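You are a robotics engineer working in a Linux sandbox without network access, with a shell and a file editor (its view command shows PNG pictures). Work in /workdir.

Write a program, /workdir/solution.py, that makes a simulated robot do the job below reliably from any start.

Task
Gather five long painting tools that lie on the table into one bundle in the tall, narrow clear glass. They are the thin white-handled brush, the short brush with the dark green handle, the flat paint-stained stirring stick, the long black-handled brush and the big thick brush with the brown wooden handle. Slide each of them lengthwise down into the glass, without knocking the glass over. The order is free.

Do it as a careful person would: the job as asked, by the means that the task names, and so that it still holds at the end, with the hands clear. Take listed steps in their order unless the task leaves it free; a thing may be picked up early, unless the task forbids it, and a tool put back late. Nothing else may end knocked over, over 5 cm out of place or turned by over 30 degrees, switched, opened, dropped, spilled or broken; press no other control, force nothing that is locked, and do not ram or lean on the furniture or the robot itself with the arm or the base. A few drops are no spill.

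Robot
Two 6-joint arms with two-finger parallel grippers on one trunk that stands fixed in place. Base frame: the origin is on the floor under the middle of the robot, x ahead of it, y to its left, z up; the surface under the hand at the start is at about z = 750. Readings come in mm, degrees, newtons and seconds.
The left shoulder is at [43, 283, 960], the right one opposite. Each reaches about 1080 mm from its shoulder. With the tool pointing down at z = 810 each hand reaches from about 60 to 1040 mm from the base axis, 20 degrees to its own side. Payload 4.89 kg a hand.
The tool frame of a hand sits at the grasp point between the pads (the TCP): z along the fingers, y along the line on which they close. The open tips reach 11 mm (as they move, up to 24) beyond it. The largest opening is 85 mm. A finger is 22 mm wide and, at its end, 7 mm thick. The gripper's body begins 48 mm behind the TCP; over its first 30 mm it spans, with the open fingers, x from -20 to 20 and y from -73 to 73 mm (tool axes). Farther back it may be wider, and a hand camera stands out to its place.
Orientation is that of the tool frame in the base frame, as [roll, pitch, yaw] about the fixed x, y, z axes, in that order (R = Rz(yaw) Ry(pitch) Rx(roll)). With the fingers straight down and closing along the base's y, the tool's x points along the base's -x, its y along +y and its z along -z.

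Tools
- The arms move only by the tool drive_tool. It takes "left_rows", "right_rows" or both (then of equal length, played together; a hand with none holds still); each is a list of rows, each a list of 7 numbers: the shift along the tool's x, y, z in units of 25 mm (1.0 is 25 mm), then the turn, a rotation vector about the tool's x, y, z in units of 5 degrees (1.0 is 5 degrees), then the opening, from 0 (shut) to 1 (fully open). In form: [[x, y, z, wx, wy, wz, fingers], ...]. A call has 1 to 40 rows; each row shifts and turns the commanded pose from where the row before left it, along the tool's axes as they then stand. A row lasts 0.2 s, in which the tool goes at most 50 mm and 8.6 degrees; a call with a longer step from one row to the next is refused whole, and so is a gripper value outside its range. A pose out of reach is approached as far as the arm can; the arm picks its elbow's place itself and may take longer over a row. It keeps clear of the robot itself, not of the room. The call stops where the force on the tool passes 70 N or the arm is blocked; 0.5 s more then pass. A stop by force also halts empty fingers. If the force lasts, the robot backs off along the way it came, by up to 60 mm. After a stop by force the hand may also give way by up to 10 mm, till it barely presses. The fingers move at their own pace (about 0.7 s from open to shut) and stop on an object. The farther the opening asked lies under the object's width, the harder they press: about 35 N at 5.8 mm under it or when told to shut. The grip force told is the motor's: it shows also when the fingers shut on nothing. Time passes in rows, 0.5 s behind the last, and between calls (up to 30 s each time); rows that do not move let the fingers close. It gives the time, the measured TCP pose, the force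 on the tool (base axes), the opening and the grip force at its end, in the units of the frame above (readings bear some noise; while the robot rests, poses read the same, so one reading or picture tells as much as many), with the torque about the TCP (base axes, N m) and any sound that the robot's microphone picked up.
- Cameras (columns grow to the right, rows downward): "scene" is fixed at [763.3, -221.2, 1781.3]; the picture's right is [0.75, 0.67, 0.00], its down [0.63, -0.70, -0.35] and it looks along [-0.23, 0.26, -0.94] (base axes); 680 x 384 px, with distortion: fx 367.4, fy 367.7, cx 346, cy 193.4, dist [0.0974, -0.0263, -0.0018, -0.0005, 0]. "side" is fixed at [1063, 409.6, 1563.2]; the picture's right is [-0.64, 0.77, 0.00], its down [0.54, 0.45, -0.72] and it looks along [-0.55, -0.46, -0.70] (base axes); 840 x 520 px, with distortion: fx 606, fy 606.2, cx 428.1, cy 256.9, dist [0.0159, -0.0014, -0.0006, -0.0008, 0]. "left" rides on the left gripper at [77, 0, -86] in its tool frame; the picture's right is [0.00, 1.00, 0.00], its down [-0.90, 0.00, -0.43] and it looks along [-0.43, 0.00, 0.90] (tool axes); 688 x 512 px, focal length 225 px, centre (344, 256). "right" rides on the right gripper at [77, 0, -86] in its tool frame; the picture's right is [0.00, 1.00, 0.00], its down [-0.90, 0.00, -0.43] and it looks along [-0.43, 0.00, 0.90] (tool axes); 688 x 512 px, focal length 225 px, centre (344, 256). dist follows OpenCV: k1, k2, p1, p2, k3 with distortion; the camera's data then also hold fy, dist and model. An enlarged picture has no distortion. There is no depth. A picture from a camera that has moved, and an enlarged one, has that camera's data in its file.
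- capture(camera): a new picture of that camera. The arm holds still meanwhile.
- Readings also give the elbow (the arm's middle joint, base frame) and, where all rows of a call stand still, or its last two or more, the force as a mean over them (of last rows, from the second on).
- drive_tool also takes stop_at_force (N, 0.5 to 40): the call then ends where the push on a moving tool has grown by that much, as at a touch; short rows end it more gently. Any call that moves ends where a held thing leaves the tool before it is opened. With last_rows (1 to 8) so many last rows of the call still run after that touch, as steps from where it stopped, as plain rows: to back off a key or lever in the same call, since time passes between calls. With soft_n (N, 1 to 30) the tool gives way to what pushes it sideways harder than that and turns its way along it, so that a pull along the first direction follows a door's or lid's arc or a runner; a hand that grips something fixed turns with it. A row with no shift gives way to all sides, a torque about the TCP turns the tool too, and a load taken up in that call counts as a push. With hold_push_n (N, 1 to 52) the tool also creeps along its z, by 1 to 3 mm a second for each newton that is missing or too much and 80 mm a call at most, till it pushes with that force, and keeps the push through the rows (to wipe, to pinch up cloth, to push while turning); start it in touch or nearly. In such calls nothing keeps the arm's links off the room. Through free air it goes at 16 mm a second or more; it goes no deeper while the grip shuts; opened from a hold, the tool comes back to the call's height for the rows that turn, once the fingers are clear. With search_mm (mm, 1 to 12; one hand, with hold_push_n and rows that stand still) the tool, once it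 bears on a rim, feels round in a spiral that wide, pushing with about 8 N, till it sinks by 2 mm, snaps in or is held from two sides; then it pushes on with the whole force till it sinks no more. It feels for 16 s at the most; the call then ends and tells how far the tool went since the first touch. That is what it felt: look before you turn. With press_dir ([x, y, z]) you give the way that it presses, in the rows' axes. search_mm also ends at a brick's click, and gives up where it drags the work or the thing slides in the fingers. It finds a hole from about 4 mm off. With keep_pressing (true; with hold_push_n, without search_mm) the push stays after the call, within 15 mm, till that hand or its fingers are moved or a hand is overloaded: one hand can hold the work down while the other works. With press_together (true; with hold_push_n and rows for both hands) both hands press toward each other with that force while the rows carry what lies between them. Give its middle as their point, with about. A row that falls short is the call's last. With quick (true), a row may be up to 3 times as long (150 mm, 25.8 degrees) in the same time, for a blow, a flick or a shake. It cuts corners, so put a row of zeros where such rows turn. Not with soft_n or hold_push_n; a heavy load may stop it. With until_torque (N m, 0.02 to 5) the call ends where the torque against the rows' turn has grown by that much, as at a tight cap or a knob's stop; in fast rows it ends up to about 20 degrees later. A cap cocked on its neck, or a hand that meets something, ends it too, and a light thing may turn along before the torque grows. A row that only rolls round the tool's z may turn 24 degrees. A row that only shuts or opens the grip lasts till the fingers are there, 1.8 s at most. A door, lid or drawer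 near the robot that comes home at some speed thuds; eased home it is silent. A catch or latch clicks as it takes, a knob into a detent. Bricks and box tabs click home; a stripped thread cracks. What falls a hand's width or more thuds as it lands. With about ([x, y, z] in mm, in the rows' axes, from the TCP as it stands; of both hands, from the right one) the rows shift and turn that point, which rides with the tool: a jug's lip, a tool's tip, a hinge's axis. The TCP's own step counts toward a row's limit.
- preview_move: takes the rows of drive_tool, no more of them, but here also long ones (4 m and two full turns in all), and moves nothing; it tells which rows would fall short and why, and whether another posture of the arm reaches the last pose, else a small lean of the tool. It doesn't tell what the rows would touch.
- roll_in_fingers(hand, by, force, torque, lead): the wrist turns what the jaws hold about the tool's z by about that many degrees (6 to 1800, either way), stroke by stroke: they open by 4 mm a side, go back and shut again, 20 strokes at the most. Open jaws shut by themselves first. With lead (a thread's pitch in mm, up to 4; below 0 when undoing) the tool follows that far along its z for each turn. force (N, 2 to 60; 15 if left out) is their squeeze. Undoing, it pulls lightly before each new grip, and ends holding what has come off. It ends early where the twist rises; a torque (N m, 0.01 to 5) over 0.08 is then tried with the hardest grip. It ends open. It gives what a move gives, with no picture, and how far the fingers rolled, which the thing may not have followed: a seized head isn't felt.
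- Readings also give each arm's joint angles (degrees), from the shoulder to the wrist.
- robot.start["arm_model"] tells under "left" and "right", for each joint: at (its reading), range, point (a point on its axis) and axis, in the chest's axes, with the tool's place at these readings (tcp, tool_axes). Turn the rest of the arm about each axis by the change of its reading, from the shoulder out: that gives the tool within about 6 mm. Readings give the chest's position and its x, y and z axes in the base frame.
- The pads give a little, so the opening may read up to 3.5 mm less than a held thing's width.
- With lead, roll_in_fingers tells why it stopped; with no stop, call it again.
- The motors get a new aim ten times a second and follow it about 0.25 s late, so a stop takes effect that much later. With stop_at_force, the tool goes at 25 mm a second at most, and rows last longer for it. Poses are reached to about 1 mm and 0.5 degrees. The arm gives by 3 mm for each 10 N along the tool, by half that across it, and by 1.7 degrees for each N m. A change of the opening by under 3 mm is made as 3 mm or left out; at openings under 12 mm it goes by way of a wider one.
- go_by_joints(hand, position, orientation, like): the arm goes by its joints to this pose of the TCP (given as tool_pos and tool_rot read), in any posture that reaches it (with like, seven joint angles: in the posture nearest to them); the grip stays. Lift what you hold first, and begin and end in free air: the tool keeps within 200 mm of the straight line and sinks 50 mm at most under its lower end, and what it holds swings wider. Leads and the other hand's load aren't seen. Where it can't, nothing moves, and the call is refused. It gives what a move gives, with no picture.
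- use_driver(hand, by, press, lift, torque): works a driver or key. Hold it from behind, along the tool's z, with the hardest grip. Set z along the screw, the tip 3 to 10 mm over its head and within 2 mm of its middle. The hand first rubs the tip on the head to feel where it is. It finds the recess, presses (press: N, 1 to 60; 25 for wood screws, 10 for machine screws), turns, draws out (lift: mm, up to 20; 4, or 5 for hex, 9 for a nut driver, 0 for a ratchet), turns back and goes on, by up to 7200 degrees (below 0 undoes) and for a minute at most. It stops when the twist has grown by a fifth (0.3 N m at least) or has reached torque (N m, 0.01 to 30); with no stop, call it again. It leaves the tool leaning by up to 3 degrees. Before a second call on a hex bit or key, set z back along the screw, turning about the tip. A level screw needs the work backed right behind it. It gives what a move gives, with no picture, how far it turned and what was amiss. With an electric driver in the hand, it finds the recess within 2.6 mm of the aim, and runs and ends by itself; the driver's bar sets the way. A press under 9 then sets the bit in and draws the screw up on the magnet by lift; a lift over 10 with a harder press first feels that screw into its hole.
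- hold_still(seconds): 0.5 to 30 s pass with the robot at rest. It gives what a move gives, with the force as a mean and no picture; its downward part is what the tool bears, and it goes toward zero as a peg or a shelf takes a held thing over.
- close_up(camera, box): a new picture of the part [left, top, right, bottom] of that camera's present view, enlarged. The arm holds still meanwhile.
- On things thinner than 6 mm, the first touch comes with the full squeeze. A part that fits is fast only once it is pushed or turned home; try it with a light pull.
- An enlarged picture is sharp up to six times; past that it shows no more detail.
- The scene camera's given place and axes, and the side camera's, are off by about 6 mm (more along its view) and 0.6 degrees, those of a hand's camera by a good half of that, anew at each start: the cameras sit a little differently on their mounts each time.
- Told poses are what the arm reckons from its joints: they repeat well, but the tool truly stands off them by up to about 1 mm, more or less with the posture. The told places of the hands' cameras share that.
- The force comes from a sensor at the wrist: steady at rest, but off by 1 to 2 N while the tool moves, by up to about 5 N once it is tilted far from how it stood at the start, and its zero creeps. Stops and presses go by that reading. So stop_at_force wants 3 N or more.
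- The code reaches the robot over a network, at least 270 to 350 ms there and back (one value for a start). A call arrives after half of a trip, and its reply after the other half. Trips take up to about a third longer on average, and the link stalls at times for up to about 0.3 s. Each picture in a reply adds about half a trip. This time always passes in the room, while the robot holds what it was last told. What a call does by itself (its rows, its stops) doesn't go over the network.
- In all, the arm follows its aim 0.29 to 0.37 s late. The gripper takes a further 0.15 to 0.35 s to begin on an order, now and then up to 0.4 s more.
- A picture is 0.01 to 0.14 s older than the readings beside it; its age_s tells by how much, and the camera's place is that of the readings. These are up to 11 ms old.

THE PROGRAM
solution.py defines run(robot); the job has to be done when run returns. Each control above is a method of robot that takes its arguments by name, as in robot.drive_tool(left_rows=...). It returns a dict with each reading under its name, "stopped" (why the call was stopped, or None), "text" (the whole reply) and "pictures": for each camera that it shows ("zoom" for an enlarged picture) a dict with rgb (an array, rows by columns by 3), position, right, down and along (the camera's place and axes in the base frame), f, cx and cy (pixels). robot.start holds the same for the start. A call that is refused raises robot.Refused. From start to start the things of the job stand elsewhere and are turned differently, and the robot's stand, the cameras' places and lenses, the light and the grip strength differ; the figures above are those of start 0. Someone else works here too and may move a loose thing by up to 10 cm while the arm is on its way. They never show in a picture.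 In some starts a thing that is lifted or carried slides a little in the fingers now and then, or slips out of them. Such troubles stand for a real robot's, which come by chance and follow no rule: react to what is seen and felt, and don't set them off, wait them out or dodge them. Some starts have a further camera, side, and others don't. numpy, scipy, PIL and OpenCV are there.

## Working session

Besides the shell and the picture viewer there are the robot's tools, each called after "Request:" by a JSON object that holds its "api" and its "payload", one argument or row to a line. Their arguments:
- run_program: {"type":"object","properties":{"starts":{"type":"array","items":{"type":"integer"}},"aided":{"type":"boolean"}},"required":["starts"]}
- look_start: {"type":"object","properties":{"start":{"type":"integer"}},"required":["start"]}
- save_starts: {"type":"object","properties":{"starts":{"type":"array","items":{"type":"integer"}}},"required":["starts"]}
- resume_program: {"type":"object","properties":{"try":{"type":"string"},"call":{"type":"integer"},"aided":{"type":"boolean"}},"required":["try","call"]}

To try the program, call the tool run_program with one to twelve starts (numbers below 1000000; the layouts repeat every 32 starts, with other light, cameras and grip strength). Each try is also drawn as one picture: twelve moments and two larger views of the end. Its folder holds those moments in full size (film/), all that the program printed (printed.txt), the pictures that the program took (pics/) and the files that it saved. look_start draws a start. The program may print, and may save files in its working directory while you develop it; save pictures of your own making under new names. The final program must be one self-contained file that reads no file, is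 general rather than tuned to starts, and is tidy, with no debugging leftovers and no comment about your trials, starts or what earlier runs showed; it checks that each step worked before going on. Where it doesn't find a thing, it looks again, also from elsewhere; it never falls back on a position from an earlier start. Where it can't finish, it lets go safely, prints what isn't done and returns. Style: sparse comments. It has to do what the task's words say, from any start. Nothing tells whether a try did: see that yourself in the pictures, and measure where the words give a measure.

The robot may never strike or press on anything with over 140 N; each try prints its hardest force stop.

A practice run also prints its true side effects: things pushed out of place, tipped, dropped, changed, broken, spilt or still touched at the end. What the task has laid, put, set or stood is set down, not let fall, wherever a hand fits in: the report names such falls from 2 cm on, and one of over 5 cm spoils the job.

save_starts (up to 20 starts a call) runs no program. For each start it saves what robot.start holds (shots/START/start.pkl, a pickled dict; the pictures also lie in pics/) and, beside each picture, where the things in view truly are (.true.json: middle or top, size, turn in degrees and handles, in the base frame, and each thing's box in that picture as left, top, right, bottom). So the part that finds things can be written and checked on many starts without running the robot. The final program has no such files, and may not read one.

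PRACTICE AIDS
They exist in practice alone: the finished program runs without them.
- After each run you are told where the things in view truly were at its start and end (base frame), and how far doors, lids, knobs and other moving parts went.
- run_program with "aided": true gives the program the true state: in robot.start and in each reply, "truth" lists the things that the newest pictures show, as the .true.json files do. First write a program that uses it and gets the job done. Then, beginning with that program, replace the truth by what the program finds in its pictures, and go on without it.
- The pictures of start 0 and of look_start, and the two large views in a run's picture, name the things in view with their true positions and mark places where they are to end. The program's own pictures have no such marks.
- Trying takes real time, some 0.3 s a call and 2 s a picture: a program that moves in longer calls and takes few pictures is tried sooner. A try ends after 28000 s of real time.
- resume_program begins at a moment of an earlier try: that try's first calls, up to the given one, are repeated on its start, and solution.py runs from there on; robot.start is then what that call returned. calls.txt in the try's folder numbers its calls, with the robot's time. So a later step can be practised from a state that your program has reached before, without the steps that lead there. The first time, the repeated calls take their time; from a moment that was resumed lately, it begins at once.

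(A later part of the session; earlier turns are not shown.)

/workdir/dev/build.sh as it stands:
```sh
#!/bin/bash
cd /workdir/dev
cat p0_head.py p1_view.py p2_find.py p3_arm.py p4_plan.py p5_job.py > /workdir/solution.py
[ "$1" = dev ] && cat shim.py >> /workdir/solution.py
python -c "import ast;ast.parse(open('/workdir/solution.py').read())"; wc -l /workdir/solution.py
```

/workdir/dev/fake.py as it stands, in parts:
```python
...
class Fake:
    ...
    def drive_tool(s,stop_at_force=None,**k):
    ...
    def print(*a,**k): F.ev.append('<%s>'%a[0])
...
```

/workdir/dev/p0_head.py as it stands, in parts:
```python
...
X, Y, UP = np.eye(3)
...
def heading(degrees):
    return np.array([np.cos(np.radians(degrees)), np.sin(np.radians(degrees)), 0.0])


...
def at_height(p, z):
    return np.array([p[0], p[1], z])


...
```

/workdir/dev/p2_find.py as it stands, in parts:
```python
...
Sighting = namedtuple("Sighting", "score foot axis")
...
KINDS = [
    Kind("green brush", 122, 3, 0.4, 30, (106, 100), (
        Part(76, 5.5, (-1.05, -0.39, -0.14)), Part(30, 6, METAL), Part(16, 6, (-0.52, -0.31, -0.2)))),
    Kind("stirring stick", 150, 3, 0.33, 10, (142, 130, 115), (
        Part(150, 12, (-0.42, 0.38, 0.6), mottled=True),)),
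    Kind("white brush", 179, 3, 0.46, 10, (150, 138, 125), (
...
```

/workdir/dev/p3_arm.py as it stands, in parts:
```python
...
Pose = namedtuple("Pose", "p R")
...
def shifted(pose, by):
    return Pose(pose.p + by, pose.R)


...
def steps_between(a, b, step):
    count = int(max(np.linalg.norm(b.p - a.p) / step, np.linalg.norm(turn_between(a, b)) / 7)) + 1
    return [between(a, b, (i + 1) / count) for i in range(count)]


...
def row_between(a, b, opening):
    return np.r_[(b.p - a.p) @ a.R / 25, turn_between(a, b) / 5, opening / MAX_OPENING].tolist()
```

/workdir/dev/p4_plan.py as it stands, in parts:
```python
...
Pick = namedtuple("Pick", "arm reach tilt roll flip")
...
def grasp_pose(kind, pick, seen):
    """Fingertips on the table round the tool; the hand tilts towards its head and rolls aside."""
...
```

Request:
{"api": "resume_program", "payload": {
  "try": "022_start1620",
  "call": 127,
  "aided": true
}}

```text
start 1620: the program ran to its end; ended at 428 s after 8 calls; force stops 0; side effects: none; picture: runs/024_start1620/film.png
truly, at the start (base frame, mm): white brush middle [780.0, -176.0, 753.0], turned -21.0 degrees; tall glass middle [684.0, 193.0, 825.0], turned 77.0 degrees; green brush middle [770.0, -203.0, 753.0], turned -13.0 degrees; stirring stick middle [674.0, 282.0, 752.0], turned -25.0 degrees; art brush middle [635.0, -16.0, 755.0], turned 111.0 degrees; big wooden brush middle [884.0, -12.0, 756.0], turned 117.0 degrees; folded kitchen paper middle [488.0, -174.0, 762.0], its own corners [[528.0, -328.0, 751.0], [552.0, -54.0, 750.0], [414.0, -23.0, 750.0], [427.0, -289.0, 750.0]], 100% lying open
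truly, at the end (base frame, mm): white brush middle [693.0, 188.0, 851.0], turned 2.0 degrees; tall glass middle [684.0, 193.0, 825.0], turned 78.0 degrees; green brush middle [679.0, 203.0, 824.0], turned 117.0 degrees; stirring stick middle [693.0, 192.0, 837.0], turned -158.0 degrees; art brush middle [693.0, 203.0, 871.0], turned 25.0 degrees; big wooden brush middle [892.0, -8.0, 756.0], turned 113.0 degrees; green paint bottle middle [1010.0, 140.0, 851.0], turned 90.0 degrees; yellow paint bottle middle [1040.0, 5.0, 851.0], turned 90.0 degrees; green paint pump middle [1024.0, 140.0, 988.0], slid to -0.0 (shut 0.0, open 13.0); yellow paint pump middle [1054.0, 5.0, 988.0], slid to -0.0 (shut 0.0, open 13.0); orange paint bottle middle [980.0, 275.0, 851.0], turned 90.0 degrees; red paint bottle middle [1070.0, -130.0, 851.0], turned 90.0 degrees; orange paint pump middle [994.0, 275.0, 988.0], slid to -0.0 (shut 0.0, open 13.0); red paint pump middle [1084.0, -130.0, 988.0], slid to -0.0 (shut 0.0, open 13.0); used kitchen paper middle [658.0, -277.0, 751.0], its own corners [[548.0, -338.0, 750.0], [753.0, -395.0, 750.0], [769.0, -194.0, 750.0], [581.0, -128.0, 750.0]], 100% lying open; folded kitchen paper middle [488.0, -174.0, 762.0], its own corners [[528.0, -328.0, 751.0], [552.0, -54.0, 750.0], [414.0, -23.0, 750.0], [427.0, -289.0, 750.0]], 100% lying open
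truly, parts that move: orange paint pump slides from 0 (shut) to 13 (open) mm: -0 at the start, -0 to -0 on the way, -0 at the end; green paint pump slides from 0 (shut) to 13 (open) mm: -0 at the start, -0 to -0 on the way, -0 at the end; yellow paint pump slides from 0 (shut) to 13 (open) mm: -0 at the start, -0 to -0 on the way, -0 at the end; red paint pump slides from 0 (shut) to 13 (open) mm: -0 at the start, -0 to -0 on the way, -0 at the end
start right [850.9, 42.7, 778.7] [-167.3, -9.6, -65.5] w 28.9 0.0 [0.5, 1.8, 0.1] [([884.0, -12.0, 756.0], 117.0, 0, [750.0, 762.0])]
closed right [851.0, 42.8, 779.2] [-167.2, -9.6, -65.4] w 12.5 39.1 [0.8, 2.2, 0.5] [([886.0, -11.0, 756.0], 118.0, 5, [750.0, 762.0])]
up right [850.7, 42.8, 785.0] [-167.3, -9.6, -65.5] w 12.5 38.5 [0.1, 2.2, -1.0] [([885.0, -11.0, 762.0], 118.0, 6, [755.0, 768.0])]
up right [851.0, 42.8, 792.6] [-167.3, -9.6, -65.5] w 12.5 38.3 [0.1, 2.0, -1.6] [([886.0, -11.0, 769.0], 118.0, 6, [763.0, 776.0])]
up right [850.8, 42.6, 799.8] [-167.3, -9.6, -65.5] w 12.5 39.0 [0.3, 1.3, -1.4] [([886.0, -11.0, 776.0], 118.0, 6, [770.0, 783.0])]
up right [851.0, 42.7, 819.3] [-167.3, -9.6, -65.5] w 12.5 39.0 [0.4, 1.7, -1.8] [([886.0, -11.0, 796.0], 118.0, 6, [789.0, 803.0])]
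up right [850.8, 42.6, 839.2] [-167.3, -9.6, -65.4] w 12.5 39.4 [0.6, 1.8, -1.3] [([886.0, -11.0, 816.0], 118.0, 6, [809.0, 823.0])]
up right [851.0, 42.4, 859.5] [-167.3, -9.6, -65.5] w 0.0 31.1 [0.3, 1.6, -1.5] [([892.0, -8.0, 756.0], 113.0, 60, [747.0, 765.0])]
up right [851.0, 42.4, 879.3] [-167.3, -9.6, -65.4] w 0.0 31.3 [0.8, 1.3, -1.3] [([892.0, -8.0, 756.0], 113.0, 60, [747.0, 765.0])]
```

```bash
cd /workdir/dev && cat p0_head.py p1_view.py p2_find.py p3_arm.py p4_plan.py p5_job.py > ../solution.py && cat >> ../solution.py <<'EOF'

def run(robot):
    import pickle
    np.set_printoptions(precision=1, suppress=True)
    h = "right"
    def show(tag, r):
        t = [(t["centre"], t.get("yaw"), t.get("tilt"), t.get("foot_top_z")) for t in r.get("truth") or [] if t["name"] == "big wooden brush"]
        print(tag, r[h + "_tool_pos"], r[h + "_tool_rot"], "w", r[h + "_gripper_width"], r[h + "_finger_force"], t)
        return Pose(np.array(r[h + "_tool_pos"]), Rotation.from_euler("xyz", r[h + "_tool_rot"], degrees=True).as_matrix())
    a = show("start", robot.start)
    kind = KINDS[4]; axis = heading(117)
    pose = grasp_pose(kind, Pick(None, 195, 10, 0, 1), Sighting(1, np.array([885, -11.5, 756]) - axis * 123.5, axis))
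    def go(a, poses, opening, step, **k):
        path = [a]
        for p in poses: path += steps_between(path[-1], p, step)
        return robot.drive_tool(right_rows=[row_between(p, q, opening) for p, q in zip(path, path[1:])], **k)
    a = show("over", go(a, [shifted(a, 15 * UP), shifted(pose, 15 * UP)], 28, 5))
    a = show("down", go(a, [shifted(pose, -6 * UP)], 28, 1.5, stop_at_force=3))
    show("closed", robot.drive_tool(**{h + "_rows": [[0] * 7] * 5}))
    for d in (7, 7, 7, 20, 20, 20, 20):
        show("up", robot.drive_tool(**{h + "_rows": [[*(a.R.T @ UP * d / 25), 0, 0, 0, 0]]}))
EOF
```

```text
(no output)
```

Request:
{"api": "resume_program", "payload": {
  "try": "022_start1620",
  "call": 127,
  "aided": true
}}

```text
start 1620: the program ran to its end; ended at 434 s after 10 calls; force stops 0; side effects: brush wood is still touched; picture: runs/025_start1620/film.png
truly, at the start (base frame, mm): white brush middle [780.0, -176.0, 753.0], turned -21.0 degrees; tall glass middle [684.0, 193.0, 825.0], turned 77.0 degrees; green brush middle [770.0, -203.0, 753.0], turned -13.0 degrees; stirring stick middle [674.0, 282.0, 752.0], turned -25.0 degrees; art brush middle [635.0, -16.0, 755.0], turned 111.0 degrees; big wooden brush middle [884.0, -12.0, 756.0], turned 117.0 degrees; folded kitchen paper middle [488.0, -174.0, 762.0], its own corners [[528.0, -328.0, 751.0], [552.0, -54.0, 750.0], [414.0, -23.0, 750.0], [427.0, -289.0, 750.0]], 100% lying open
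truly, at the end (base frame, mm): white brush middle [693.0, 188.0, 851.0], turned 2.0 degrees; tall glass middle [684.0, 193.0, 825.0], turned 78.0 degrees; green brush middle [679.0, 203.0, 824.0], turned 117.0 degrees; stirring stick middle [693.0, 192.0, 837.0], turned -158.0 degrees; art brush middle [693.0, 203.0, 871.0], turned 25.0 degrees; big wooden brush middle [880.0, -15.0, 824.0], turned 117.0 degrees; green paint bottle middle [1010.0, 140.0, 851.0], turned 90.0 degrees; yellow paint bottle middle [1040.0, 5.0, 851.0], turned 90.0 degrees; green paint pump middle [1024.0, 140.0, 988.0], slid to -0.0 (shut 0.0, open 13.0); yellow paint pump middle [1054.0, 5.0, 988.0], slid to -0.0 (shut 0.0, open 13.0); orange paint bottle middle [980.0, 275.0, 851.0], turned 90.0 degrees; red paint bottle middle [1070.0, -130.0, 851.0], turned 90.0 degrees; orange paint pump middle [994.0, 275.0, 988.0], slid to -0.0 (shut 0.0, open 13.0); red paint pump middle [1084.0, -130.0, 988.0], slid to -0.0 (shut 0.0, open 13.0); used kitchen paper middle [658.0, -277.0, 751.0], its own corners [[548.0, -338.0, 750.0], [753.0, -395.0, 750.0], [769.0, -194.0, 750.0], [581.0, -128.0, 750.0]], 100% lying open; folded kitchen paper middle [488.0, -174.0, 762.0], its own corners [[528.0, -328.0, 751.0], [552.0, -54.0, 750.0], [414.0, -23.0, 750.0], [427.0, -289.0, 750.0]], 100% lying open
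truly, parts that move: green paint pump slides from 0 (shut) to 13 (open) mm: -0 at the start, -0 to -0 on the way, -0 at the end; yellow paint pump slides from 0 (shut) to 13 (open) mm: -0 at the start, -0 to -0 on the way, -0 at the end; orange paint pump slides from 0 (shut) to 13 (open) mm: -0 at the start, -0 to -0 on the way, -0 at the end; red paint pump slides from 0 (shut) to 13 (open) mm: -0 at the start, -0 to -0 on the way, -0 at the end
start [850.9, 42.7, 778.7] [-167.3, -9.6, -65.5] w 28.9 0.0 [([884.0, -12.0, 756.0], 117.0, 0, [750.0, 762.0])]
over [855.2, 47.1, 791.2] [-179.5, -10.2, -62.7] w 28.9 0.1 [([884.0, -12.0, 756.0], 117.0, 0, [750.0, 762.0])]
down [854.9, 45.4, 775.1] [-180.0, -9.8, -62.7] w 28.9 0.0 [([884.0, -12.0, 756.0], 117.0, 0, [750.0, 762.0])]
closed [854.9, 45.8, 778.1] [-179.9, -9.8, -62.8] w 12.0 38.9 [([884.0, -12.0, 757.0], 117.0, 26, [748.0, 765.0])]
up [854.4, 44.7, 782.1] [-180.0, -9.8, -62.7] w 12.0 39.3 [([883.0, -13.0, 760.0], 117.0, 26, [752.0, 769.0])]
up [853.9, 45.2, 789.2] [-180.0, -9.8, -62.7] w 12.0 38.9 [([883.0, -12.0, 768.0], 117.0, 26, [759.0, 776.0])]
up [854.2, 44.9, 795.8] [-180.0, -9.8, -62.7] w 12.0 39.1 [([883.0, -13.0, 774.0], 117.0, 26, [766.0, 783.0])]
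up [854.1, 45.0, 795.7] [-180.0, -9.8, -62.7] w 12.0 38.6 [([883.0, -13.0, 774.0], 117.0, 26, [766.0, 783.0])]
up [852.2, 44.3, 815.6] [-179.9, -9.8, -62.7] w 12.0 38.8 [([881.0, -13.0, 794.0], 117.0, 26, [786.0, 802.0])]
up [852.0, 44.0, 825.3] [-179.8, -9.8, -62.7] w 12.0 38.6 [([881.0, -14.0, 804.0], 117.0, 26, [795.0, 812.0])]
up [850.6, 42.8, 845.5] [-179.5, -10.2, -62.8] w 12.0 38.9 [([880.0, -15.0, 824.0], 117.0, 26, [815.0, 833.0])]
```

```bash
cd /workdir/dev && cat p0_head.py p1_view.py p2_find.py p3_arm.py p4_plan.py p5_job.py > ../solution.py && cat >> ../solution.py <<'EOF'

def run(robot):
    h = "right"
    def show(tag, r):
        t = [(t["centre"], t.get("yaw"), t.get("tilt"), t.get("foot_top_z")) for t in r.get("truth") or [] if t["name"] == "big wooden brush"]
        print(tag, r[h + "_tool_pos"], "w", r[h + "_gripper_width"], r[h + "_finger_force"], t, r["stopped"])
    R = Rotation.from_euler("xyz", robot.start[h + "_tool_rot"], degrees=True).as_matrix()
    row = lambda v: [*(R.T @ v / 25), 0, 0, 0, 0]
    show("closed", robot.drive_tool(right_rows=[[0] * 7] * 5))
    show("up", robot.drive_tool(right_rows=[row(5 * UP)] * 2))
    show("bob", robot.drive_tool(right_rows=[row(25 * UP), row(0 * UP), row(-25 * UP), row(0 * UP)] * 5))
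    show("side", robot.drive_tool(right_rows=[row(-30 * X), row(0 * UP), row(30 * X), row(0 * UP)] * 5))
    for d in (20, 20, 20, 20, 20):
        show("up", robot.drive_tool(right_rows=[row(d * UP)]))
EOF
```

```text
(no output)
```

Request:
{"api": "resume_program", "payload": {
  "try": "022_start1620",
  "call": 127,
  "aided": true
}}

```text
start 1620: the program ran to its end; ended at 437 s after 9 calls; force stops 0; side effects: brush wood is still touched; picture: runs/026_start1620/film.png
truly, at the start (base frame, mm): white brush middle [780.0, -176.0, 753.0], turned -21.0 degrees; tall glass middle [684.0, 193.0, 825.0], turned 77.0 degrees; green brush middle [770.0, -203.0, 753.0], turned -13.0 degrees; stirring stick middle [674.0, 282.0, 752.0], turned -25.0 degrees; art brush middle [635.0, -16.0, 755.0], turned 111.0 degrees; big wooden brush middle [884.0, -12.0, 756.0], turned 117.0 degrees; folded kitchen paper middle [488.0, -174.0, 762.0], its own corners [[528.0, -328.0, 751.0], [552.0, -54.0, 750.0], [414.0, -23.0, 750.0], [427.0, -289.0, 750.0]], 100% lying open
truly, at the end (base frame, mm): white brush middle [693.0, 188.0, 851.0], turned 2.0 degrees; tall glass middle [684.0, 193.0, 825.0], turned 78.0 degrees; green brush middle [679.0, 203.0, 824.0], turned 117.0 degrees; stirring stick middle [693.0, 192.0, 837.0], turned -158.0 degrees; art brush middle [693.0, 203.0, 871.0], turned 25.0 degrees; big wooden brush middle [885.0, -11.0, 864.0], turned 118.0 degrees; green paint bottle middle [1010.0, 140.0, 851.0], turned 90.0 degrees; yellow paint bottle middle [1040.0, 5.0, 851.0], turned 90.0 degrees; green paint pump middle [1024.0, 140.0, 988.0], slid to -0.0 (shut 0.0, open 13.0); yellow paint pump middle [1054.0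, 5.0, 988.0], slid to -0.0 (shut 0.0, open 13.0); orange paint bottle middle [980.0, 275.0, 851.0], turned 90.0 degrees; red paint bottle middle [1070.0, -130.0, 851.0], turned 90.0 degrees; orange paint pump middle [994.0, 275.0, 988.0], slid to -0.0 (shut 0.0, open 13.0); red paint pump middle [1084.0, -130.0, 988.0], slid to -0.0 (shut 0.0, open 13.0); used kitchen paper middle [658.0, -277.0, 751.0], its own corners [[548.0, -338.0, 750.0], [753.0, -395.0, 750.0], [769.0, -194.0, 750.0], [581.0, -128.0, 750.0]], 100% lying open; folded kitchen paper middle [488.0, -174.0, 762.0], its own corners [[528.0, -328.0, 751.0], [552.0, -54.0, 750.0], [414.0, -23.0, 750.0], [427.0, -289.0, 750.0]], 100% lying open
truly, parts that move: green paint pump slides from 0 (shut) to 13 (open) mm: -0 at the start, -0 to -0 on the way, -0 at the end; yellow paint pump slides from 0 (shut) to 13 (open) mm: -0 at the start, -0 to -0 on the way, -0 at the end; orange paint pump slides from 0 (shut) to 13 (open) mm: -0 at the start, -0 to -0 on the way, -0 at the end; red paint pump slides from 0 (shut) to 13 (open) mm: -0 at the start, -0 to -0 on the way, -0 at the end
closed [851.0, 42.8, 779.2] w 12.5 39.1 [([886.0, -11.0, 756.0], 118.0, 5, [750.0, 762.0])] None
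up [850.5, 42.7, 788.2] w 12.5 38.5 [([885.0, -11.0, 765.0], 118.0, 6, [758.0, 772.0])] None
bob [851.3, 42.7, 788.9] w 12.5 38.3 [([886.0, -11.0, 765.0], 118.0, 6, [759.0, 772.0])] None
side [850.8, 42.7, 788.4] w 12.0 38.5 [([885.0, -11.0, 765.0], 118.0, 6, [758.0, 772.0])] None
up [850.8, 42.8, 808.3] w 12.0 38.7 [([886.0, -11.0, 785.0], 118.0, 6, [778.0, 792.0])] None
up [850.7, 42.7, 828.1] w 12.0 39.2 [([885.0, -11.0, 804.0], 118.0, 6, [798.0, 811.0])] None
up [850.9, 42.9, 848.4] w 12.0 38.7 [([886.0, -11.0, 825.0], 118.0, 7, [818.0, 832.0])] None
up [851.0, 42.7, 868.0] w 12.0 38.5 [([886.0, -11.0, 844.0], 118.0, 7, [838.0, 851.0])] None
up [851.0, 42.8, 888.0] w 12.0 38.9 [([885.0, -11.0, 864.0], 118.0, 7, [857.0, 871.0])] None
```

```bash
cd /workdir/dev && cat p0_head.py p1_view.py p2_find.py p3_arm.py p4_plan.py p5_job.py > ../solution.py && cat >> ../solution.py <<'EOF'

def run(robot):
    h = "right"; kind = KINDS[4]; S = {}
    def note(r):
        S["r"] = r
        for t in r.get("truth") or []:
            if t["name"] == "big wooden brush": S["t"] = t
        S["a"] = Pose(np.array(r[h + "_tool_pos"]), Rotation.from_euler("xyz", r[h + "_tool_rot"], degrees=True).as_matrix())
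        return r[h + "_gripper_width"]
    def go(poses, opening, step, rest=0, **k):
        path = [S["a"]]
        for p in poses: path += steps_between(path[-1], p, step)
        path += path[-1:] * rest
        return note(robot.drive_tool(right_rows=[row_between(p, q, opening) for p, q in zip(path, path[1:])][:40], **k))
    note(robot.start)
    for i in range(24):
        deep = i % 2
        axis = heading(S["t"]["yaw"]); c = at_height(S["t"]["centre"], 756)
        pose = grasp_pose(kind, Pick(None, 195, 10, -1, 1), Sighting(1, c - axis * 123.5, axis))
        go([shifted(S["a"], 20 * UP), shifted(pose, 20 * UP), shifted(pose, 10 * UP)], 28.6, 10, 2)
        go([shifted(pose, -6 * UP)], 28.6, 1.5, stop_at_force=3)
        z0 = S["a"].p[2]
        if deep:
            go([], 18, 1, 4)
            go([shifted(S["a"], 5 * S["a"].R[:, 2])], 18, 1, stop_at_force=3)
        z1 = S["a"].p[2]
        w0 = go([], 0, 1, 5); at = S["a"]
        w1 = go([shifted(at, 20 * UP)], 0, 8)
        w2 = go([shifted(at, 100 * UP)], 0, 25, 1); zs = S["a"].p[2]
        w3 = 0
        if w2 > 3: w3 = go([shifted(at, 1 * UP)], 0, 15, 1)
        go([], 28.6, 1, 6)
        print(i, "deep" if deep else "    ", round(z0, 1), round(z1, 1), "w", w0, w1, w2, w3, round(zs), S["t"]["centre"][:2], S["t"]["yaw"])
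EOF
```

```text
(no output)
```

Request:
{"api": "resume_program", "payload": {
  "try": "022_start1620",
  "call": 127,
  "aided": true
}}

```text
start 1620: the program ran to its end; ended at 873 s after 190 calls; force stops 0; side effects: none; picture: runs/027_start1620/film.png
truly, at the start (base frame, mm): white brush middle [780.0, -176.0, 753.0], turned -21.0 degrees; tall glass middle [684.0, 193.0, 825.0], turned 77.0 degrees; green brush middle [770.0, -203.0, 753.0], turned -13.0 degrees; stirring stick middle [674.0, 282.0, 752.0], turned -25.0 degrees; art brush middle [635.0, -16.0, 755.0], turned 111.0 degrees; big wooden brush middle [884.0, -12.0, 756.0], turned 117.0 degrees; folded kitchen paper middle [488.0, -174.0, 762.0], its own corners [[528.0, -328.0, 751.0], [552.0, -54.0, 750.0], [414.0, -23.0, 750.0], [427.0, -289.0, 750.0]], 100% lying open
truly, at the end (base frame, mm): white brush middle [693.0, 188.0, 851.0], turned 2.0 degrees; tall glass middle [684.0, 193.0, 825.0], turned 78.0 degrees; green brush middle [679.0, 203.0, 824.0], turned 117.0 degrees; stirring stick middle [693.0, 192.0, 837.0], turned -158.0 degrees; art brush middle [693.0, 203.0, 871.0], turned 25.0 degrees; big wooden brush middle [888.0, 28.0, 756.0], turned 147.0 degrees; green paint bottle middle [1010.0, 140.0, 851.0], turned 90.0 degrees; yellow paint bottle middle [1040.0, 5.0, 851.0], turned 90.0 degrees; orange paint bottle middle [980.0, 275.0, 851.0], turned 90.0 degrees; green paint pump middle [1024.0, 140.0, 988.0], slid to -0.0 (shut 0.0, open 13.0); yellow paint pump middle [1054.0, 5.0, 988.0], slid to -0.0 (shut 0.0, open 13.0); red paint bottle middle [1070.0, -130.0, 851.0], turned 90.0 degrees; orange paint pump middle [994.0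, 275.0, 988.0], slid to -0.0 (shut 0.0, open 13.0); used kitchen paper middle [658.0, -277.0, 751.0], its own corners [[548.0, -338.0, 750.0], [753.0, -395.0, 750.0], [769.0, -194.0, 750.0], [581.0, -128.0, 750.0]], 100% lying open; red paint pump middle [1084.0, -130.0, 988.0], slid to -0.0 (shut 0.0, open 13.0); folded kitchen paper middle [488.0, -174.0, 762.0], its own corners [[528.0, -328.0, 751.0], [552.0, -54.0, 750.0], [414.0, -23.0, 750.0], [427.0, -289.0, 750.0]], 100% lying open
truly, parts that move: green paint pump slides from 0 (shut) to 13 (open) mm: -0 at the start, -0 to -0 on the way, -0 at the end; yellow paint pump slides from 0 (shut) to 13 (open) mm: -0 at the start, -0 to -0 on the way, -0 at the end; orange paint pump slides from 0 (shut) to 13 (open) mm: -0 at the start, -0 to -0 on the way, -0 at the end; red paint pump slides from 0 (shut) to 13 (open) mm: -0 at the start, -0 to -0 on the way, -0 at the end
0      778.7 778.7 w 12.5 12.5 12.5 12.0 880 [884.0, -11.0] 118.0
1 deep 778.9 778.1 w 12.5 12.0 12.0 12.0 878 [884.0, -12.0] 119.0
2      778.7 778.7 w 12.5 12.5 12.0 12.0 879 [884.0, -12.0] 120.0
3 deep 778.6 778.1 w 12.5 12.0 0.0 0 879 [886.0, 14.0] 124.0
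4      778.7 778.7 w 12.5 12.5 12.5 12.5 879 [887.0, 14.0] 125.0
5 deep 778.8 778.1 w 12.5 12.0 12.0 12.0 879 [888.0, 15.0] 126.0
6      778.7 778.7 w 12.0 12.0 12.0 12.0 878 [889.0, 15.0] 127.0
7 deep 778.5 778.1 w 12.5 12.0 12.0 12.0 880 [890.0, 16.0] 128.0
8      778.6 778.6 w 12.5 12.5 12.5 12.5 879 [891.0, 16.0] 129.0
9 deep 778.9 778.0 w 12.5 12.0 12.0 12.0 879 [891.0, 16.0] 130.0
10      778.7 778.7 w 12.5 12.0 12.0 12.0 879 [892.0, 17.0] 131.0
11 deep 779.0 778.0 w 12.5 12.0 12.0 12.0 878 [893.0, 18.0] 132.0
12      778.7 778.7 w 12.5 12.0 12.0 12.0 880 [893.0, 18.0] 133.0
13 deep 778.7 778.1 w 12.5 12.0 0.0 0 879 [884.0, 25.0] 137.0
14      778.8 778.8 w 12.5 12.5 12.0 12.0 879 [885.0, 25.0] 138.0
15 deep 778.6 778.3 w 12.5 12.0 12.0 12.0 878 [885.0, 25.0] 139.0
16      778.7 778.7 w 12.5 12.5 12.5 12.5 879 [886.0, 26.0] 140.0
17 deep 778.8 778.1 w 12.5 12.0 12.0 12.0 879 [887.0, 27.0] 141.0
18      778.7 778.7 w 12.5 12.0 12.0 12.0 879 [887.0, 27.0] 142.0
19 deep 778.8 778.0 w 12.5 12.0 12.0 12.0 880 [887.0, 26.0] 143.0
20      778.9 778.9 w 12.5 12.0 12.0 12.0 879 [887.0, 27.0] 144.0
21 deep 778.6 778.2 w 12.5 12.0 12.0 12.0 879 [887.0, 26.0] 145.0
22      778.4 778.4 w 12.5 12.5 12.5 12.0 879 [887.0, 27.0] 146.0
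23 deep 778.8 778.1 w 12.5 12.0 12.0 12.0 879 [888.0, 28.0] 147.0
```

```bash
cd /workdir/dev && ./build.sh && md5sum ../solution.py old/final_v1.py
```

```text
1147 /workdir/solution.py
dbdc1fe73483962d224f459964ddf96e  ../solution.py
dbdc1fe73483962d224f459964ddf96e  old/final_v1.py
```

Request:
{"api": "run_program", "payload": {
  "starts": [1752,1785,1818,1851,1884,1917,1950,1983,1992,2033]
}}

```text
start 1752: the program ran to its end; ended at 570 s after 178 calls; force stops 0; side effects: none; picture: runs/028_start1752/film.png
truly, at the start (base frame, mm): white brush middle [730.0, -126.0, 753.0], turned -21.0 degrees; tall glass middle [624.0, 37.0, 825.0], turned 125.0 degrees; green brush middle [720.0, -153.0, 753.0], turned -13.0 degrees; stirring stick middle [693.0, 428.0, 752.0], turned 81.0 degrees; art brush middle [339.0, 300.0, 755.0], turned 152.0 degrees; big wooden brush middle [538.0, 107.0, 756.0], turned -95.0 degrees; folded kitchen paper middle [438.0, -124.0, 762.0], its own corners [[478.0, -278.0, 751.0], [502.0, -4.0, 750.0], [364.0, 27.0, 750.0], [377.0, -239.0, 750.0]], 100% lying open; used kitchen paper middle [608.0, -227.0, 751.0], its own corners [[498.0, -288.0, 750.0], [703.0, -345.0, 750.0], [719.0, -145.0, 758.0], [531.0, -78.0, 750.0]], 100% lying open
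truly, at the end (base frame, mm): white brush middle [632.0, 27.0, 850.0], turned 2.0 degrees; tall glass middle [624.0, 37.0, 825.0], turned 125.0 degrees; green brush middle [632.0, 43.0, 823.0], turned 41.0 degrees; stirring stick middle [630.0, 43.0, 837.0], turned 21.0 degrees; art brush middle [639.0, 35.0, 872.0], turned 7.0 degrees; big wooden brush middle [635.0, 42.0, 885.0], turned 4.0 degrees; foam paint roller middle [330.0, -577.0, 815.0], turned 92.0 degrees; painted paper cushion middle [529.0, -567.0, 785.0]; roller head middle [330.0, -640.0, 827.0], turned to -1.6 degrees (shut 0.0, open 360.0)
truly, parts that move: orange paint pump slides from 0 (shut) to 13 (open) mm: -0 at the start, -0 to -0 on the way, -0 at the end; green paint pump slides from 0 (shut) to 13 (open) mm: -0 at the start, -0 to -0 on the way, -0 at the end; yellow paint pump slides from 0 (shut) to 13 (open) mm: -0 at the start, -0 to -0 on the way, -0 at the end; red paint pump slides from 0 (shut) to 13 (open) mm: -0 at the start, -0 to -0 on the way, -0 at the end; roller head turns from 0 (shut) to 360 (open) degrees: -1.6 at the start, -1.6 to -1.6 on the way, -1.6 at the end
All five tools stand in the glass.

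start 1785: the program ran to its end; ended at 381 s after 127 calls; force stops 0; side effects: none; picture: runs/028_start1785/film.png
truly, at the start (base frame, mm): white brush middle [780.0, -226.0, 753.0], turned -21.0 degrees; tall glass middle [780.0, 186.0, 825.0], turned 45.0 degrees; green brush middle [770.0, -253.0, 753.0], turned -13.0 degrees; stirring stick middle [455.0, 290.0, 752.0], turned 127.0 degrees; art brush middle [413.0, 95.0, 755.0], turned 179.0 degrees; big wooden brush middle [733.0, -57.0, 756.0], turned 67.0 degrees; folded kitchen paper middle [488.0, -224.0, 762.0], its own corners [[528.0, -378.0, 751.0], [552.0, -104.0, 750.0], [414.0, -73.0, 750.0], [427.0, -339.0, 750.0]], 100% lying open; pleated white paper middle [367.0, -207.0, 756.0], its own corners [[391.0, -268.0, 750.0], [399.0, -180.0, 750.0], [345.0, -128.0, 750.0], [338.0, -246.0, 752.0]], 87% lying open; used kitchen paper middle [658.0, -327.0, 751.0], its own corners [[548.0, -388.0, 750.0], [753.0, -445.0, 750.0], [769.0, -245.0, 758.0], [581.0, -178.0, 750.0]], 100% lying open; sponge with red paint middle [385.0, -33.0, 765.0]
truly, at the end (base frame, mm): white brush middle [783.0, 199.0, 851.0], turned 36.0 degrees; tall glass middle [780.0, 186.0, 825.0], turned 45.0 degrees; green brush middle [791.0, 183.0, 823.0], turned -5.0 degrees; stirring stick middle [787.0, 192.0, 837.0], turned -166.0 degrees; art brush middle [792.0, 184.0, 870.0], turned -6.0 degrees; big wooden brush middle [794.0, 174.0, 885.0], turned -1.0 degrees; foam paint roller middle [380.0, -677.0, 815.0], turned 92.0 degrees
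truly, parts that move: orange paint pump slides from 0 (shut) to 13 (open) mm: -0 at the start, -0 to -0 on the way, -0 at the end; green paint pump slides from 0 (shut) to 13 (open) mm: -0 at the start, -0 to -0 on the way, -0 at the end; yellow paint pump slides from 0 (shut) to 13 (open) mm: -0 at the start, -0 to -0 on the way, -0 at the end; red paint pump slides from 0 (shut) to 13 (open) mm: -0 at the start, -0 to -0 on the way, -0 at the end
All five tools stand in the glass.

start 1818: the program ran to its end; ended at 623 s after 192 calls; force stops 0; side effects: none; picture: runs/028_start1818/film.png
truly, at the start (base frame, mm): white brush middle [680.0, -126.0, 753.0], turned -21.0 degrees; tall glass middle [775.0, 180.0, 825.0], turned 120.0 degrees; green brush middle [670.0, -153.0, 753.0], turned -13.0 degrees; stirring stick middle [542.0, 256.0, 752.0], turned -85.0 degrees; art brush middle [388.0, 351.0, 755.0], turned -143.0 degrees; big wooden brush middle [516.0, 28.0, 756.0], turned 163.0 degrees; used kitchen paper middle [558.0, -227.0, 751.0], its own corners [[448.0, -288.0, 750.0], [653.0, -345.0, 750.0], [669.0, -145.0, 758.0], [481.0, -78.0, 750.0]], 100% lying open; folded kitchen paper middle [388.0, -124.0, 762.0], its own corners [[428.0, -278.0, 751.0], [452.0, -4.0, 750.0], [314.0, 27.0, 750.0], [327.0, -239.0, 750.0]], 100% lying open
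truly, at the end (base frame, mm): white brush middle [786.0, 172.0, 851.0], turned 6.0 degrees; tall glass middle [775.0, 180.0, 825.0], turned 120.0 degrees; green brush middle [772.0, 192.0, 824.0], turned 102.0 degrees; stirring stick middle [782.0, 184.0, 837.0], turned 34.0 degrees; art brush middle [787.0, 182.0, 871.0], turned -1.0 degrees; big wooden brush middle [786.0, 173.0, 885.0], turned -2.0 degrees; painted paper cushion middle [479.0, -567.0, 785.0]; foam paint roller middle [280.0, -577.0, 815.0], turned 92.0 degrees
truly, parts that move: orange paint pump slides from 0 (shut) to 13 (open) mm: -0 at the start, -0 to -0 on the way, -0 at the end; green paint pump slides from 0 (shut) to 13 (open) mm: -0 at the start, -0 to -0 on the way, -0 at the end; yellow paint pump slides from 0 (shut) to 13 (open) mm: -0 at the start, -0 to -0 on the way, -0 at the end; red paint pump slides from 0 (shut) to 13 (open) mm: -0 at the start, -0 to -0 on the way, -0 at the end
Trying again: the black brush slipped out of the fingers.
Trying again: the black brush slipped out of the fingers.
All five tools stand in the glass.

start 1851: the program ran to its end; ended at 492 s after 152 calls; force stops 0; side effects: none; picture: runs/028_start1851/film.png
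truly, at the start (base frame, mm): white brush middle [780.0, -176.0, 753.0], turned -21.0 degrees; tall glass middle [862.0, -74.0, 825.0], turned -26.0 degrees; green brush middle [770.0, -203.0, 753.0], turned -13.0 degrees; stirring stick middle [512.0, 368.0, 752.0], turned 134.0 degrees; art brush middle [541.0, 104.0, 755.0], turned 117.0 degrees; big wooden brush middle [800.0, 59.0, 756.0], turned -32.0 degrees; folded kitchen paper middle [488.0, -174.0, 762.0], its own corners [[528.0, -328.0, 751.0], [552.0, -54.0, 750.0], [414.0, -23.0, 750.0], [427.0, -289.0, 750.0]], 100% lying open; used kitchen paper middle [658.0, -277.0, 751.0], its own corners [[548.0, -338.0, 750.0], [753.0, -395.0, 750.0], [769.0, -195.0, 758.0], [581.0, -128.0, 750.0]], 100% lying open; pleated white paper middle [367.0, -157.0, 756.0], its own corners [[391.0, -218.0, 750.0], [399.0, -130.0, 750.0], [345.0, -78.0, 750.0], [338.0, -196.0, 752.0]], 87% lying open
truly, at the end (base frame, mm): white brush middle [872.0, -81.0, 851.0], turned -6.0 degrees; tall glass middle [862.0, -74.0, 825.0], turned -26.0 degrees; green brush middle [874.0, -72.0, 824.0], turned 11.0 degrees; stirring stick middle [870.0, -71.0, 838.0], turned -175.0 degrees; art brush middle [874.0, -75.0, 874.0], turned -3.0 degrees; big wooden brush middle [868.0, -71.0, 886.0], turned 1.0 degrees; foam paint roller middle [380.0, -627.0, 815.0], turned 92.0 degrees; roller head middle [380.0, -690.0, 827.0], turned to -1.6 degrees (shut 0.0, open 360.0)
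truly, parts that move: orange paint pump slides from 0 (shut) to 13 (open) mm: -0 at the start, -0 to -0 on the way, -0 at the end; green paint pump slides from 0 (shut) to 13 (open) mm: -0 at the start, -0 to -0 on the way, -0 at the end; yellow paint pump slides from 0 (shut) to 13 (open) mm: -0 at the start, -0 to -0 on the way, -0 at the end; red paint pump slides from 0 (shut) to 13 (open) mm: -0 at the start, -0 to -0 on the way, -0 at the end; roller head turns from 0 (shut) to 360 (open) degrees: -1.6 at the start, -1.6 to -1.6 on the way, -1.6 at the end
All five tools stand in the glass.

start 1884: the program ran to its end; ended at 594 s after 191 calls; force stops 0; side effects: none; picture: runs/028_start1884/film.png
truly, at the start (base frame, mm): white brush middle [730.0, -176.0, 753.0], turned -21.0 degrees; tall glass middle [796.0, 104.0, 825.0], turned 44.0 degrees; green brush middle [720.0, -203.0, 753.0], turned -13.0 degrees; stirring stick middle [669.0, 389.0, 752.0], turned -110.0 degrees; art brush middle [607.0, 322.0, 755.0], turned -76.0 degrees; big wooden brush middle [654.0, -64.0, 756.0], turned -16.0 degrees; orange paint pump middle [944.0, 275.0, 988.0], slid to -0.0 (shut 0.0, open 13.0); folded kitchen paper middle [438.0, -174.0, 762.0], its own corners [[478.0, -328.0, 751.0], [502.0, -54.0, 750.0], [364.0, -23.0, 750.0], [377.0, -289.0, 750.0]], 100% lying open; used kitchen paper middle [608.0, -277.0, 751.0], its own corners [[498.0, -338.0, 750.0], [703.0, -395.0, 750.0], [719.0, -195.0, 758.0], [531.0, -128.0, 750.0]], 100% lying open
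truly, at the end (base frame, mm): white brush middle [809.0, 101.0, 851.0], turned 15.0 degrees; tall glass middle [796.0, 104.0, 825.0], turned 44.0 degrees; green brush middle [803.0, 110.0, 823.0], turned 50.0 degrees; stirring stick middle [801.0, 110.0, 837.0], turned 21.0 degrees; art brush middle [805.0, 108.0, 871.0], turned 12.0 degrees; big wooden brush middle [812.0, 95.0, 884.0], turned 6.0 degrees; foam paint roller middle [330.0, -627.0, 815.0], turned 92.0 degrees
truly, parts that move: orange paint pump slides from 0 (shut) to 13 (open) mm: -0 at the start, -0 to -0 on the way, -0 at the end; green paint pump slides from 0 (shut) to 13 (open) mm: -0 at the start, -0 to -0 on the way, -0 at the end; yellow paint pump slides from 0 (shut) to 13 (open) mm: -0 at the start, -0 to -0 on the way, -0 at the end; red paint pump slides from 0 (shut) to 13 (open) mm: -0 at the start, -0 to -0 on the way, -0 at the end
Trying again: the white brush slipped out of the fingers.
Trying again: the big wooden brush slipped out of the fingers.
All five tools stand in the glass.

start 1917: the program ran to its end; ended at 519 s after 166 calls; force stops 0; side effects: none; picture: runs/028_start1917/film.png
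truly, at the start (base frame, mm): white brush middle [780.0, -126.0, 753.0], turned -21.0 degrees; tall glass middle [567.0, 107.0, 825.0], turned -47.0 degrees; green brush middle [770.0, -153.0, 753.0], turned -13.0 degrees; stirring stick middle [713.0, 420.0, 752.0], turned -50.0 degrees; art brush middle [690.0, 274.0, 755.0], turned -2.0 degrees; big wooden brush middle [843.0, 103.0, 756.0], turned 104.0 degrees; folded kitchen paper middle [488.0, -124.0, 762.0], its own corners [[528.0, -278.0, 751.0], [552.0, -4.0, 750.0], [414.0, 27.0, 750.0], [427.0, -239.0, 750.0]], 100% lying open; used kitchen paper middle [658.0, -227.0, 751.0], its own corners [[548.0, -288.0, 750.0], [753.0, -345.0, 750.0], [769.0, -145.0, 758.0], [581.0, -78.0, 750.0]], 100% lying open; pleated white paper middle [367.0, -107.0, 756.0], its own corners [[391.0, -168.0, 750.0], [399.0, -80.0, 750.0], [345.0, -28.0, 750.0], [338.0, -146.0, 752.0]], 87% lying open; sponge with red paint middle [385.0, 67.0, 765.0]
truly, at the end (base frame, mm): white brush middle [576.0, 99.0, 850.0], turned -3.0 degrees; tall glass middle [567.0, 107.0, 825.0], turned -47.0 degrees; green brush middle [574.0, 116.0, 824.0], turned 58.0 degrees; stirring stick middle [575.0, 113.0, 838.0], turned -146.0 degrees; art brush middle [582.0, 106.0, 873.0], turned 4.0 degrees; big wooden brush middle [576.0, 112.0, 885.0], turned 4.0 degrees; foam paint roller middle [380.0, -577.0, 815.0], turned 92.0 degrees; roller head middle [380.0, -640.0, 827.0], turned to -1.6 degrees (shut 0.0, open 360.0); painted paper cushion middle [579.0, -567.0, 785.0]
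truly, parts that move: orange paint pump slides from 0 (shut) to 13 (open) mm: -0 at the start, -0 to -0 on the way, -0 at the end; green paint pump slides from 0 (shut) to 13 (open) mm: -0 at the start, -0 to -0 on the way, -0 at the end; yellow paint pump slides from 0 (shut) to 13 (open) mm: -0 at the start, -0 to -0 on the way, -0 at the end; red paint pump slides from 0 (shut) to 13 (open) mm: -0 at the start, -0 to -0 on the way, -0 at the end; roller head turns from 0 (shut) to 360 (open) degrees: -1.6 at the start, -1.6 to -1.6 on the way, -1.6 at the end
Trying again: the fingers missed the big wooden brush.
All five tools stand in the glass.

start 1950: the program ran to its end; ended at 406 s after 130 calls; force stops 0; side effects: none; picture: runs/028_start1950/film.png
truly, at the start (base frame, mm): white brush middle [730.0, -176.0, 753.0], turned -21.0 degrees; tall glass middle [728.0, 269.0, 825.0], turned 162.0 degrees; green brush middle [720.0, -203.0, 753.0], turned -13.0 degrees; stirring stick middle [736.0, 181.0, 752.0], turned 173.0 degrees; art brush middle [544.0, 303.0, 755.0], turned -103.0 degrees; big wooden brush middle [672.0, -39.0, 756.0], turned -171.0 degrees; folded kitchen paper middle [438.0, -174.0, 762.0], its own corners [[478.0, -328.0, 751.0], [502.0, -54.0, 750.0], [364.0, -23.0, 750.0], [377.0, -289.0, 750.0]], 100% lying open; used kitchen paper middle [608.0, -277.0, 751.0], its own corners [[498.0, -338.0, 750.0], [703.0, -395.0, 750.0], [719.0, -195.0, 758.0], [531.0, -128.0, 750.0]], 100% lying open; pleated white paper middle [317.0, -157.0, 756.0], its own corners [[341.0, -218.0, 750.0], [349.0, -130.0, 750.0], [295.0, -78.0, 750.0], [288.0, -196.0, 752.0]], 87% lying open; sponge with red paint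 middle [335.0, 17.0, 765.0]
truly, at the end (base frame, mm): white brush middle [736.0, 271.0, 851.0], turned 26.0 degrees; tall glass middle [728.0, 269.0, 825.0], turned 162.0 degrees; green brush middle [739.0, 271.0, 824.0], turned 22.0 degrees; stirring stick middle [737.0, 272.0, 838.0], turned 28.0 degrees; art brush middle [743.0, 265.0, 872.0], turned 23.0 degrees; big wooden brush middle [735.0, 270.0, 885.0], turned 23.0 degrees; foam paint roller middle [330.0, -627.0, 815.0], turned 92.0 degrees
truly, parts that move: orange paint pump slides from 0 (shut) to 13 (open) mm: -0 at the start, -0 to -0 on the way, -0 at the end; green paint pump slides from 0 (shut) to 13 (open) mm: -0 at the start, -0 to -0 on the way, -0 at the end; yellow paint pump slides from 0 (shut) to 13 (open) mm: -0 at the start, -0 to -0 on the way, -0 at the end; red paint pump slides from 0 (shut) to 13 (open) mm: -0 at the start, -0 to -0 on the way, -0 at the end
All five tools stand in the glass.

start 1983: the program ran to its end; ended at 508 s after 158 calls; force stops 0; side effects: none; picture: runs/028_start1983/film.png
truly, at the start (base frame, mm): white brush middle [730.0, -176.0, 753.0], turned -21.0 degrees; tall glass middle [729.0, 193.0, 825.0], turned 159.0 degrees; green brush middle [720.0, -203.0, 753.0], turned -13.0 degrees; stirring stick middle [479.0, 41.0, 752.0], turned -38.0 degrees; art brush middle [347.0, 356.0, 755.0], turned 36.0 degrees; big wooden brush middle [774.0, -74.0, 756.0], turned -158.0 degrees; folded kitchen paper middle [438.0, -174.0, 762.0], its own corners [[478.0, -328.0, 751.0], [502.0, -54.0, 750.0], [364.0, -23.0, 750.0], [377.0, -289.0, 750.0]], 100% lying open; used kitchen paper middle [608.0, -277.0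, 751.0], its own corners [[498.0, -338.0, 750.0], [703.0, -395.0, 750.0], [719.0, -195.0, 758.0], [531.0, -128.0, 750.0]], 100% lying open; orange paint pump middle [944.0, 275.0, 988.0], slid to -0.0 (shut 0.0, open 13.0)
truly, at the end (base frame, mm): white brush middle [736.0, 203.0, 851.0], turned 38.0 degrees; tall glass middle [729.0, 193.0, 825.0], turned 159.0 degrees; green brush middle [740.0, 198.0, 824.0], turned 35.0 degrees; stirring stick middle [740.0, 190.0, 838.0], turned 7.0 degrees; art brush middle [741.0, 198.0, 871.0], turned 34.0 degrees; big wooden brush middle [734.0, 210.0, 884.0], turned 38.0 degrees; foam paint roller middle [330.0, -627.0, 815.0], turned 92.0 degrees; painted paper cushion middle [529.0, -617.0, 785.0]
truly, parts that move: orange paint pump slides from 0 (shut) to 13 (open) mm: -0 at the start, -0 to -0 on the way, -0 at the end; green paint pump slides from 0 (shut) to 13 (open) mm: -0 at the start, -0 to -0 on the way, -0 at the end; yellow paint pump slides from 0 (shut) to 13 (open) mm: -0 at the start, -0 to -0 on the way, -0 at the end; red paint pump slides from 0 (shut) to 13 (open) mm: -0 at the start, -0 to -0 on the way, -0 at the end
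All five tools stand in the glass.

start 1992: the program ran to its end; ended at 483 s after 152 calls; force stops 0; side effects: none; picture: runs/028_start1992/film.png
truly, at the start (base frame, mm): white brush middle [730.0, -226.0, 753.0], turned -21.0 degrees; tall glass middle [583.0, 220.0, 825.0], turned -72.0 degrees; green brush middle [720.0, -253.0, 753.0], turned -13.0 degrees; stirring stick middle [320.0, 69.0, 752.0], turned 6.0 degrees; art brush middle [498.0, 58.0, 755.0], turned 125.0 degrees; big wooden brush middle [722.0, -93.0, 756.0], turned -164.0 degrees; orange paint pump middle [944.0, 225.0, 988.0], slid to -0.0 (shut 0.0, open 13.0)
truly, at the end (base frame, mm): white brush middle [592.0, 219.0, 851.0], turned 27.0 degrees; tall glass middle [583.0, 220.0, 825.0], turned -72.0 degrees; green brush middle [594.0, 220.0, 823.0], turned 28.0 degrees; stirring stick middle [592.0, 221.0, 837.0], turned 29.0 degrees; art brush middle [597.0, 214.0, 872.0], turned 23.0 degrees; big wooden brush middle [590.0, 218.0, 886.0], turned 16.0 degrees
truly, parts that move: orange paint pump slides from 0 (shut) to 13 (open) mm: -0 at the start, -0 to -0 on the way, -0 at the end; green paint pump slides from 0 (shut) to 13 (open) mm: -0 at the start, -0 to -0 on the way, -0 at the end; yellow paint pump slides from 0 (shut) to 13 (open) mm: -0 at the start, -0 to -0 on the way, -0 at the end; red paint pump slides from 0 (shut) to 13 (open) mm: -0 at the start, -0 to -0 on the way, -0 at the end
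Trying again: the fingers missed the stirring stick.
All five tools stand in the glass.

start 2033: the program ran to its end; ended at 567 s after 165 calls; force stops 0; side effects: none; picture: runs/028_start2033/film.png
truly, at the start (base frame, mm): white brush middle [680.0, -176.0, 753.0], turned -21.0 degrees; tall glass middle [459.0, 252.0, 825.0], turned -120.0 degrees; green brush middle [670.0, -203.0, 753.0], turned -13.0 degrees; stirring stick middle [665.0, 141.0, 752.0], turned -174.0 degrees; art brush middle [559.0, 77.0, 755.0], turned 99.0 degrees; big wooden brush middle [744.0, -82.0, 756.0], turned 1.0 degrees; orange paint pump middle [894.0, 275.0, 988.0], slid to -0.0 (shut 0.0, open 13.0)
truly, at the end (base frame, mm): white brush middle [469.0, 245.0, 850.0], turned 26.0 degrees; tall glass middle [459.0, 252.0, 825.0], turned -120.0 degrees; green brush middle [464.0, 261.0, 823.0], turned 41.0 degrees; stirring stick middle [465.0, 259.0, 837.0], turned 44.0 degrees; art brush middle [474.0, 255.0, 873.0], turned 24.0 degrees; big wooden brush middle [468.0, 253.0, 885.0], turned 24.0 degrees; painted paper cushion middle [479.0, -617.0, 785.0]
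truly, parts that move: orange paint pump slides from 0 (shut) to 13 (open) mm: -0 at the start, -0 to -0 on the way, -0 at the end; green paint pump slides from 0 (shut) to 13 (open) mm: -0 at the start, -0 to -0 on the way, -0 at the end; yellow paint pump slides from 0 (shut) to 13 (open) mm: -0 at the start, -0 to -0 on the way, -0 at the end; red paint pump slides from 0 (shut) to 13 (open) mm: -0 at the start, -0 to -0 on the way, -0 at the end
All five tools stand in the glass.
```

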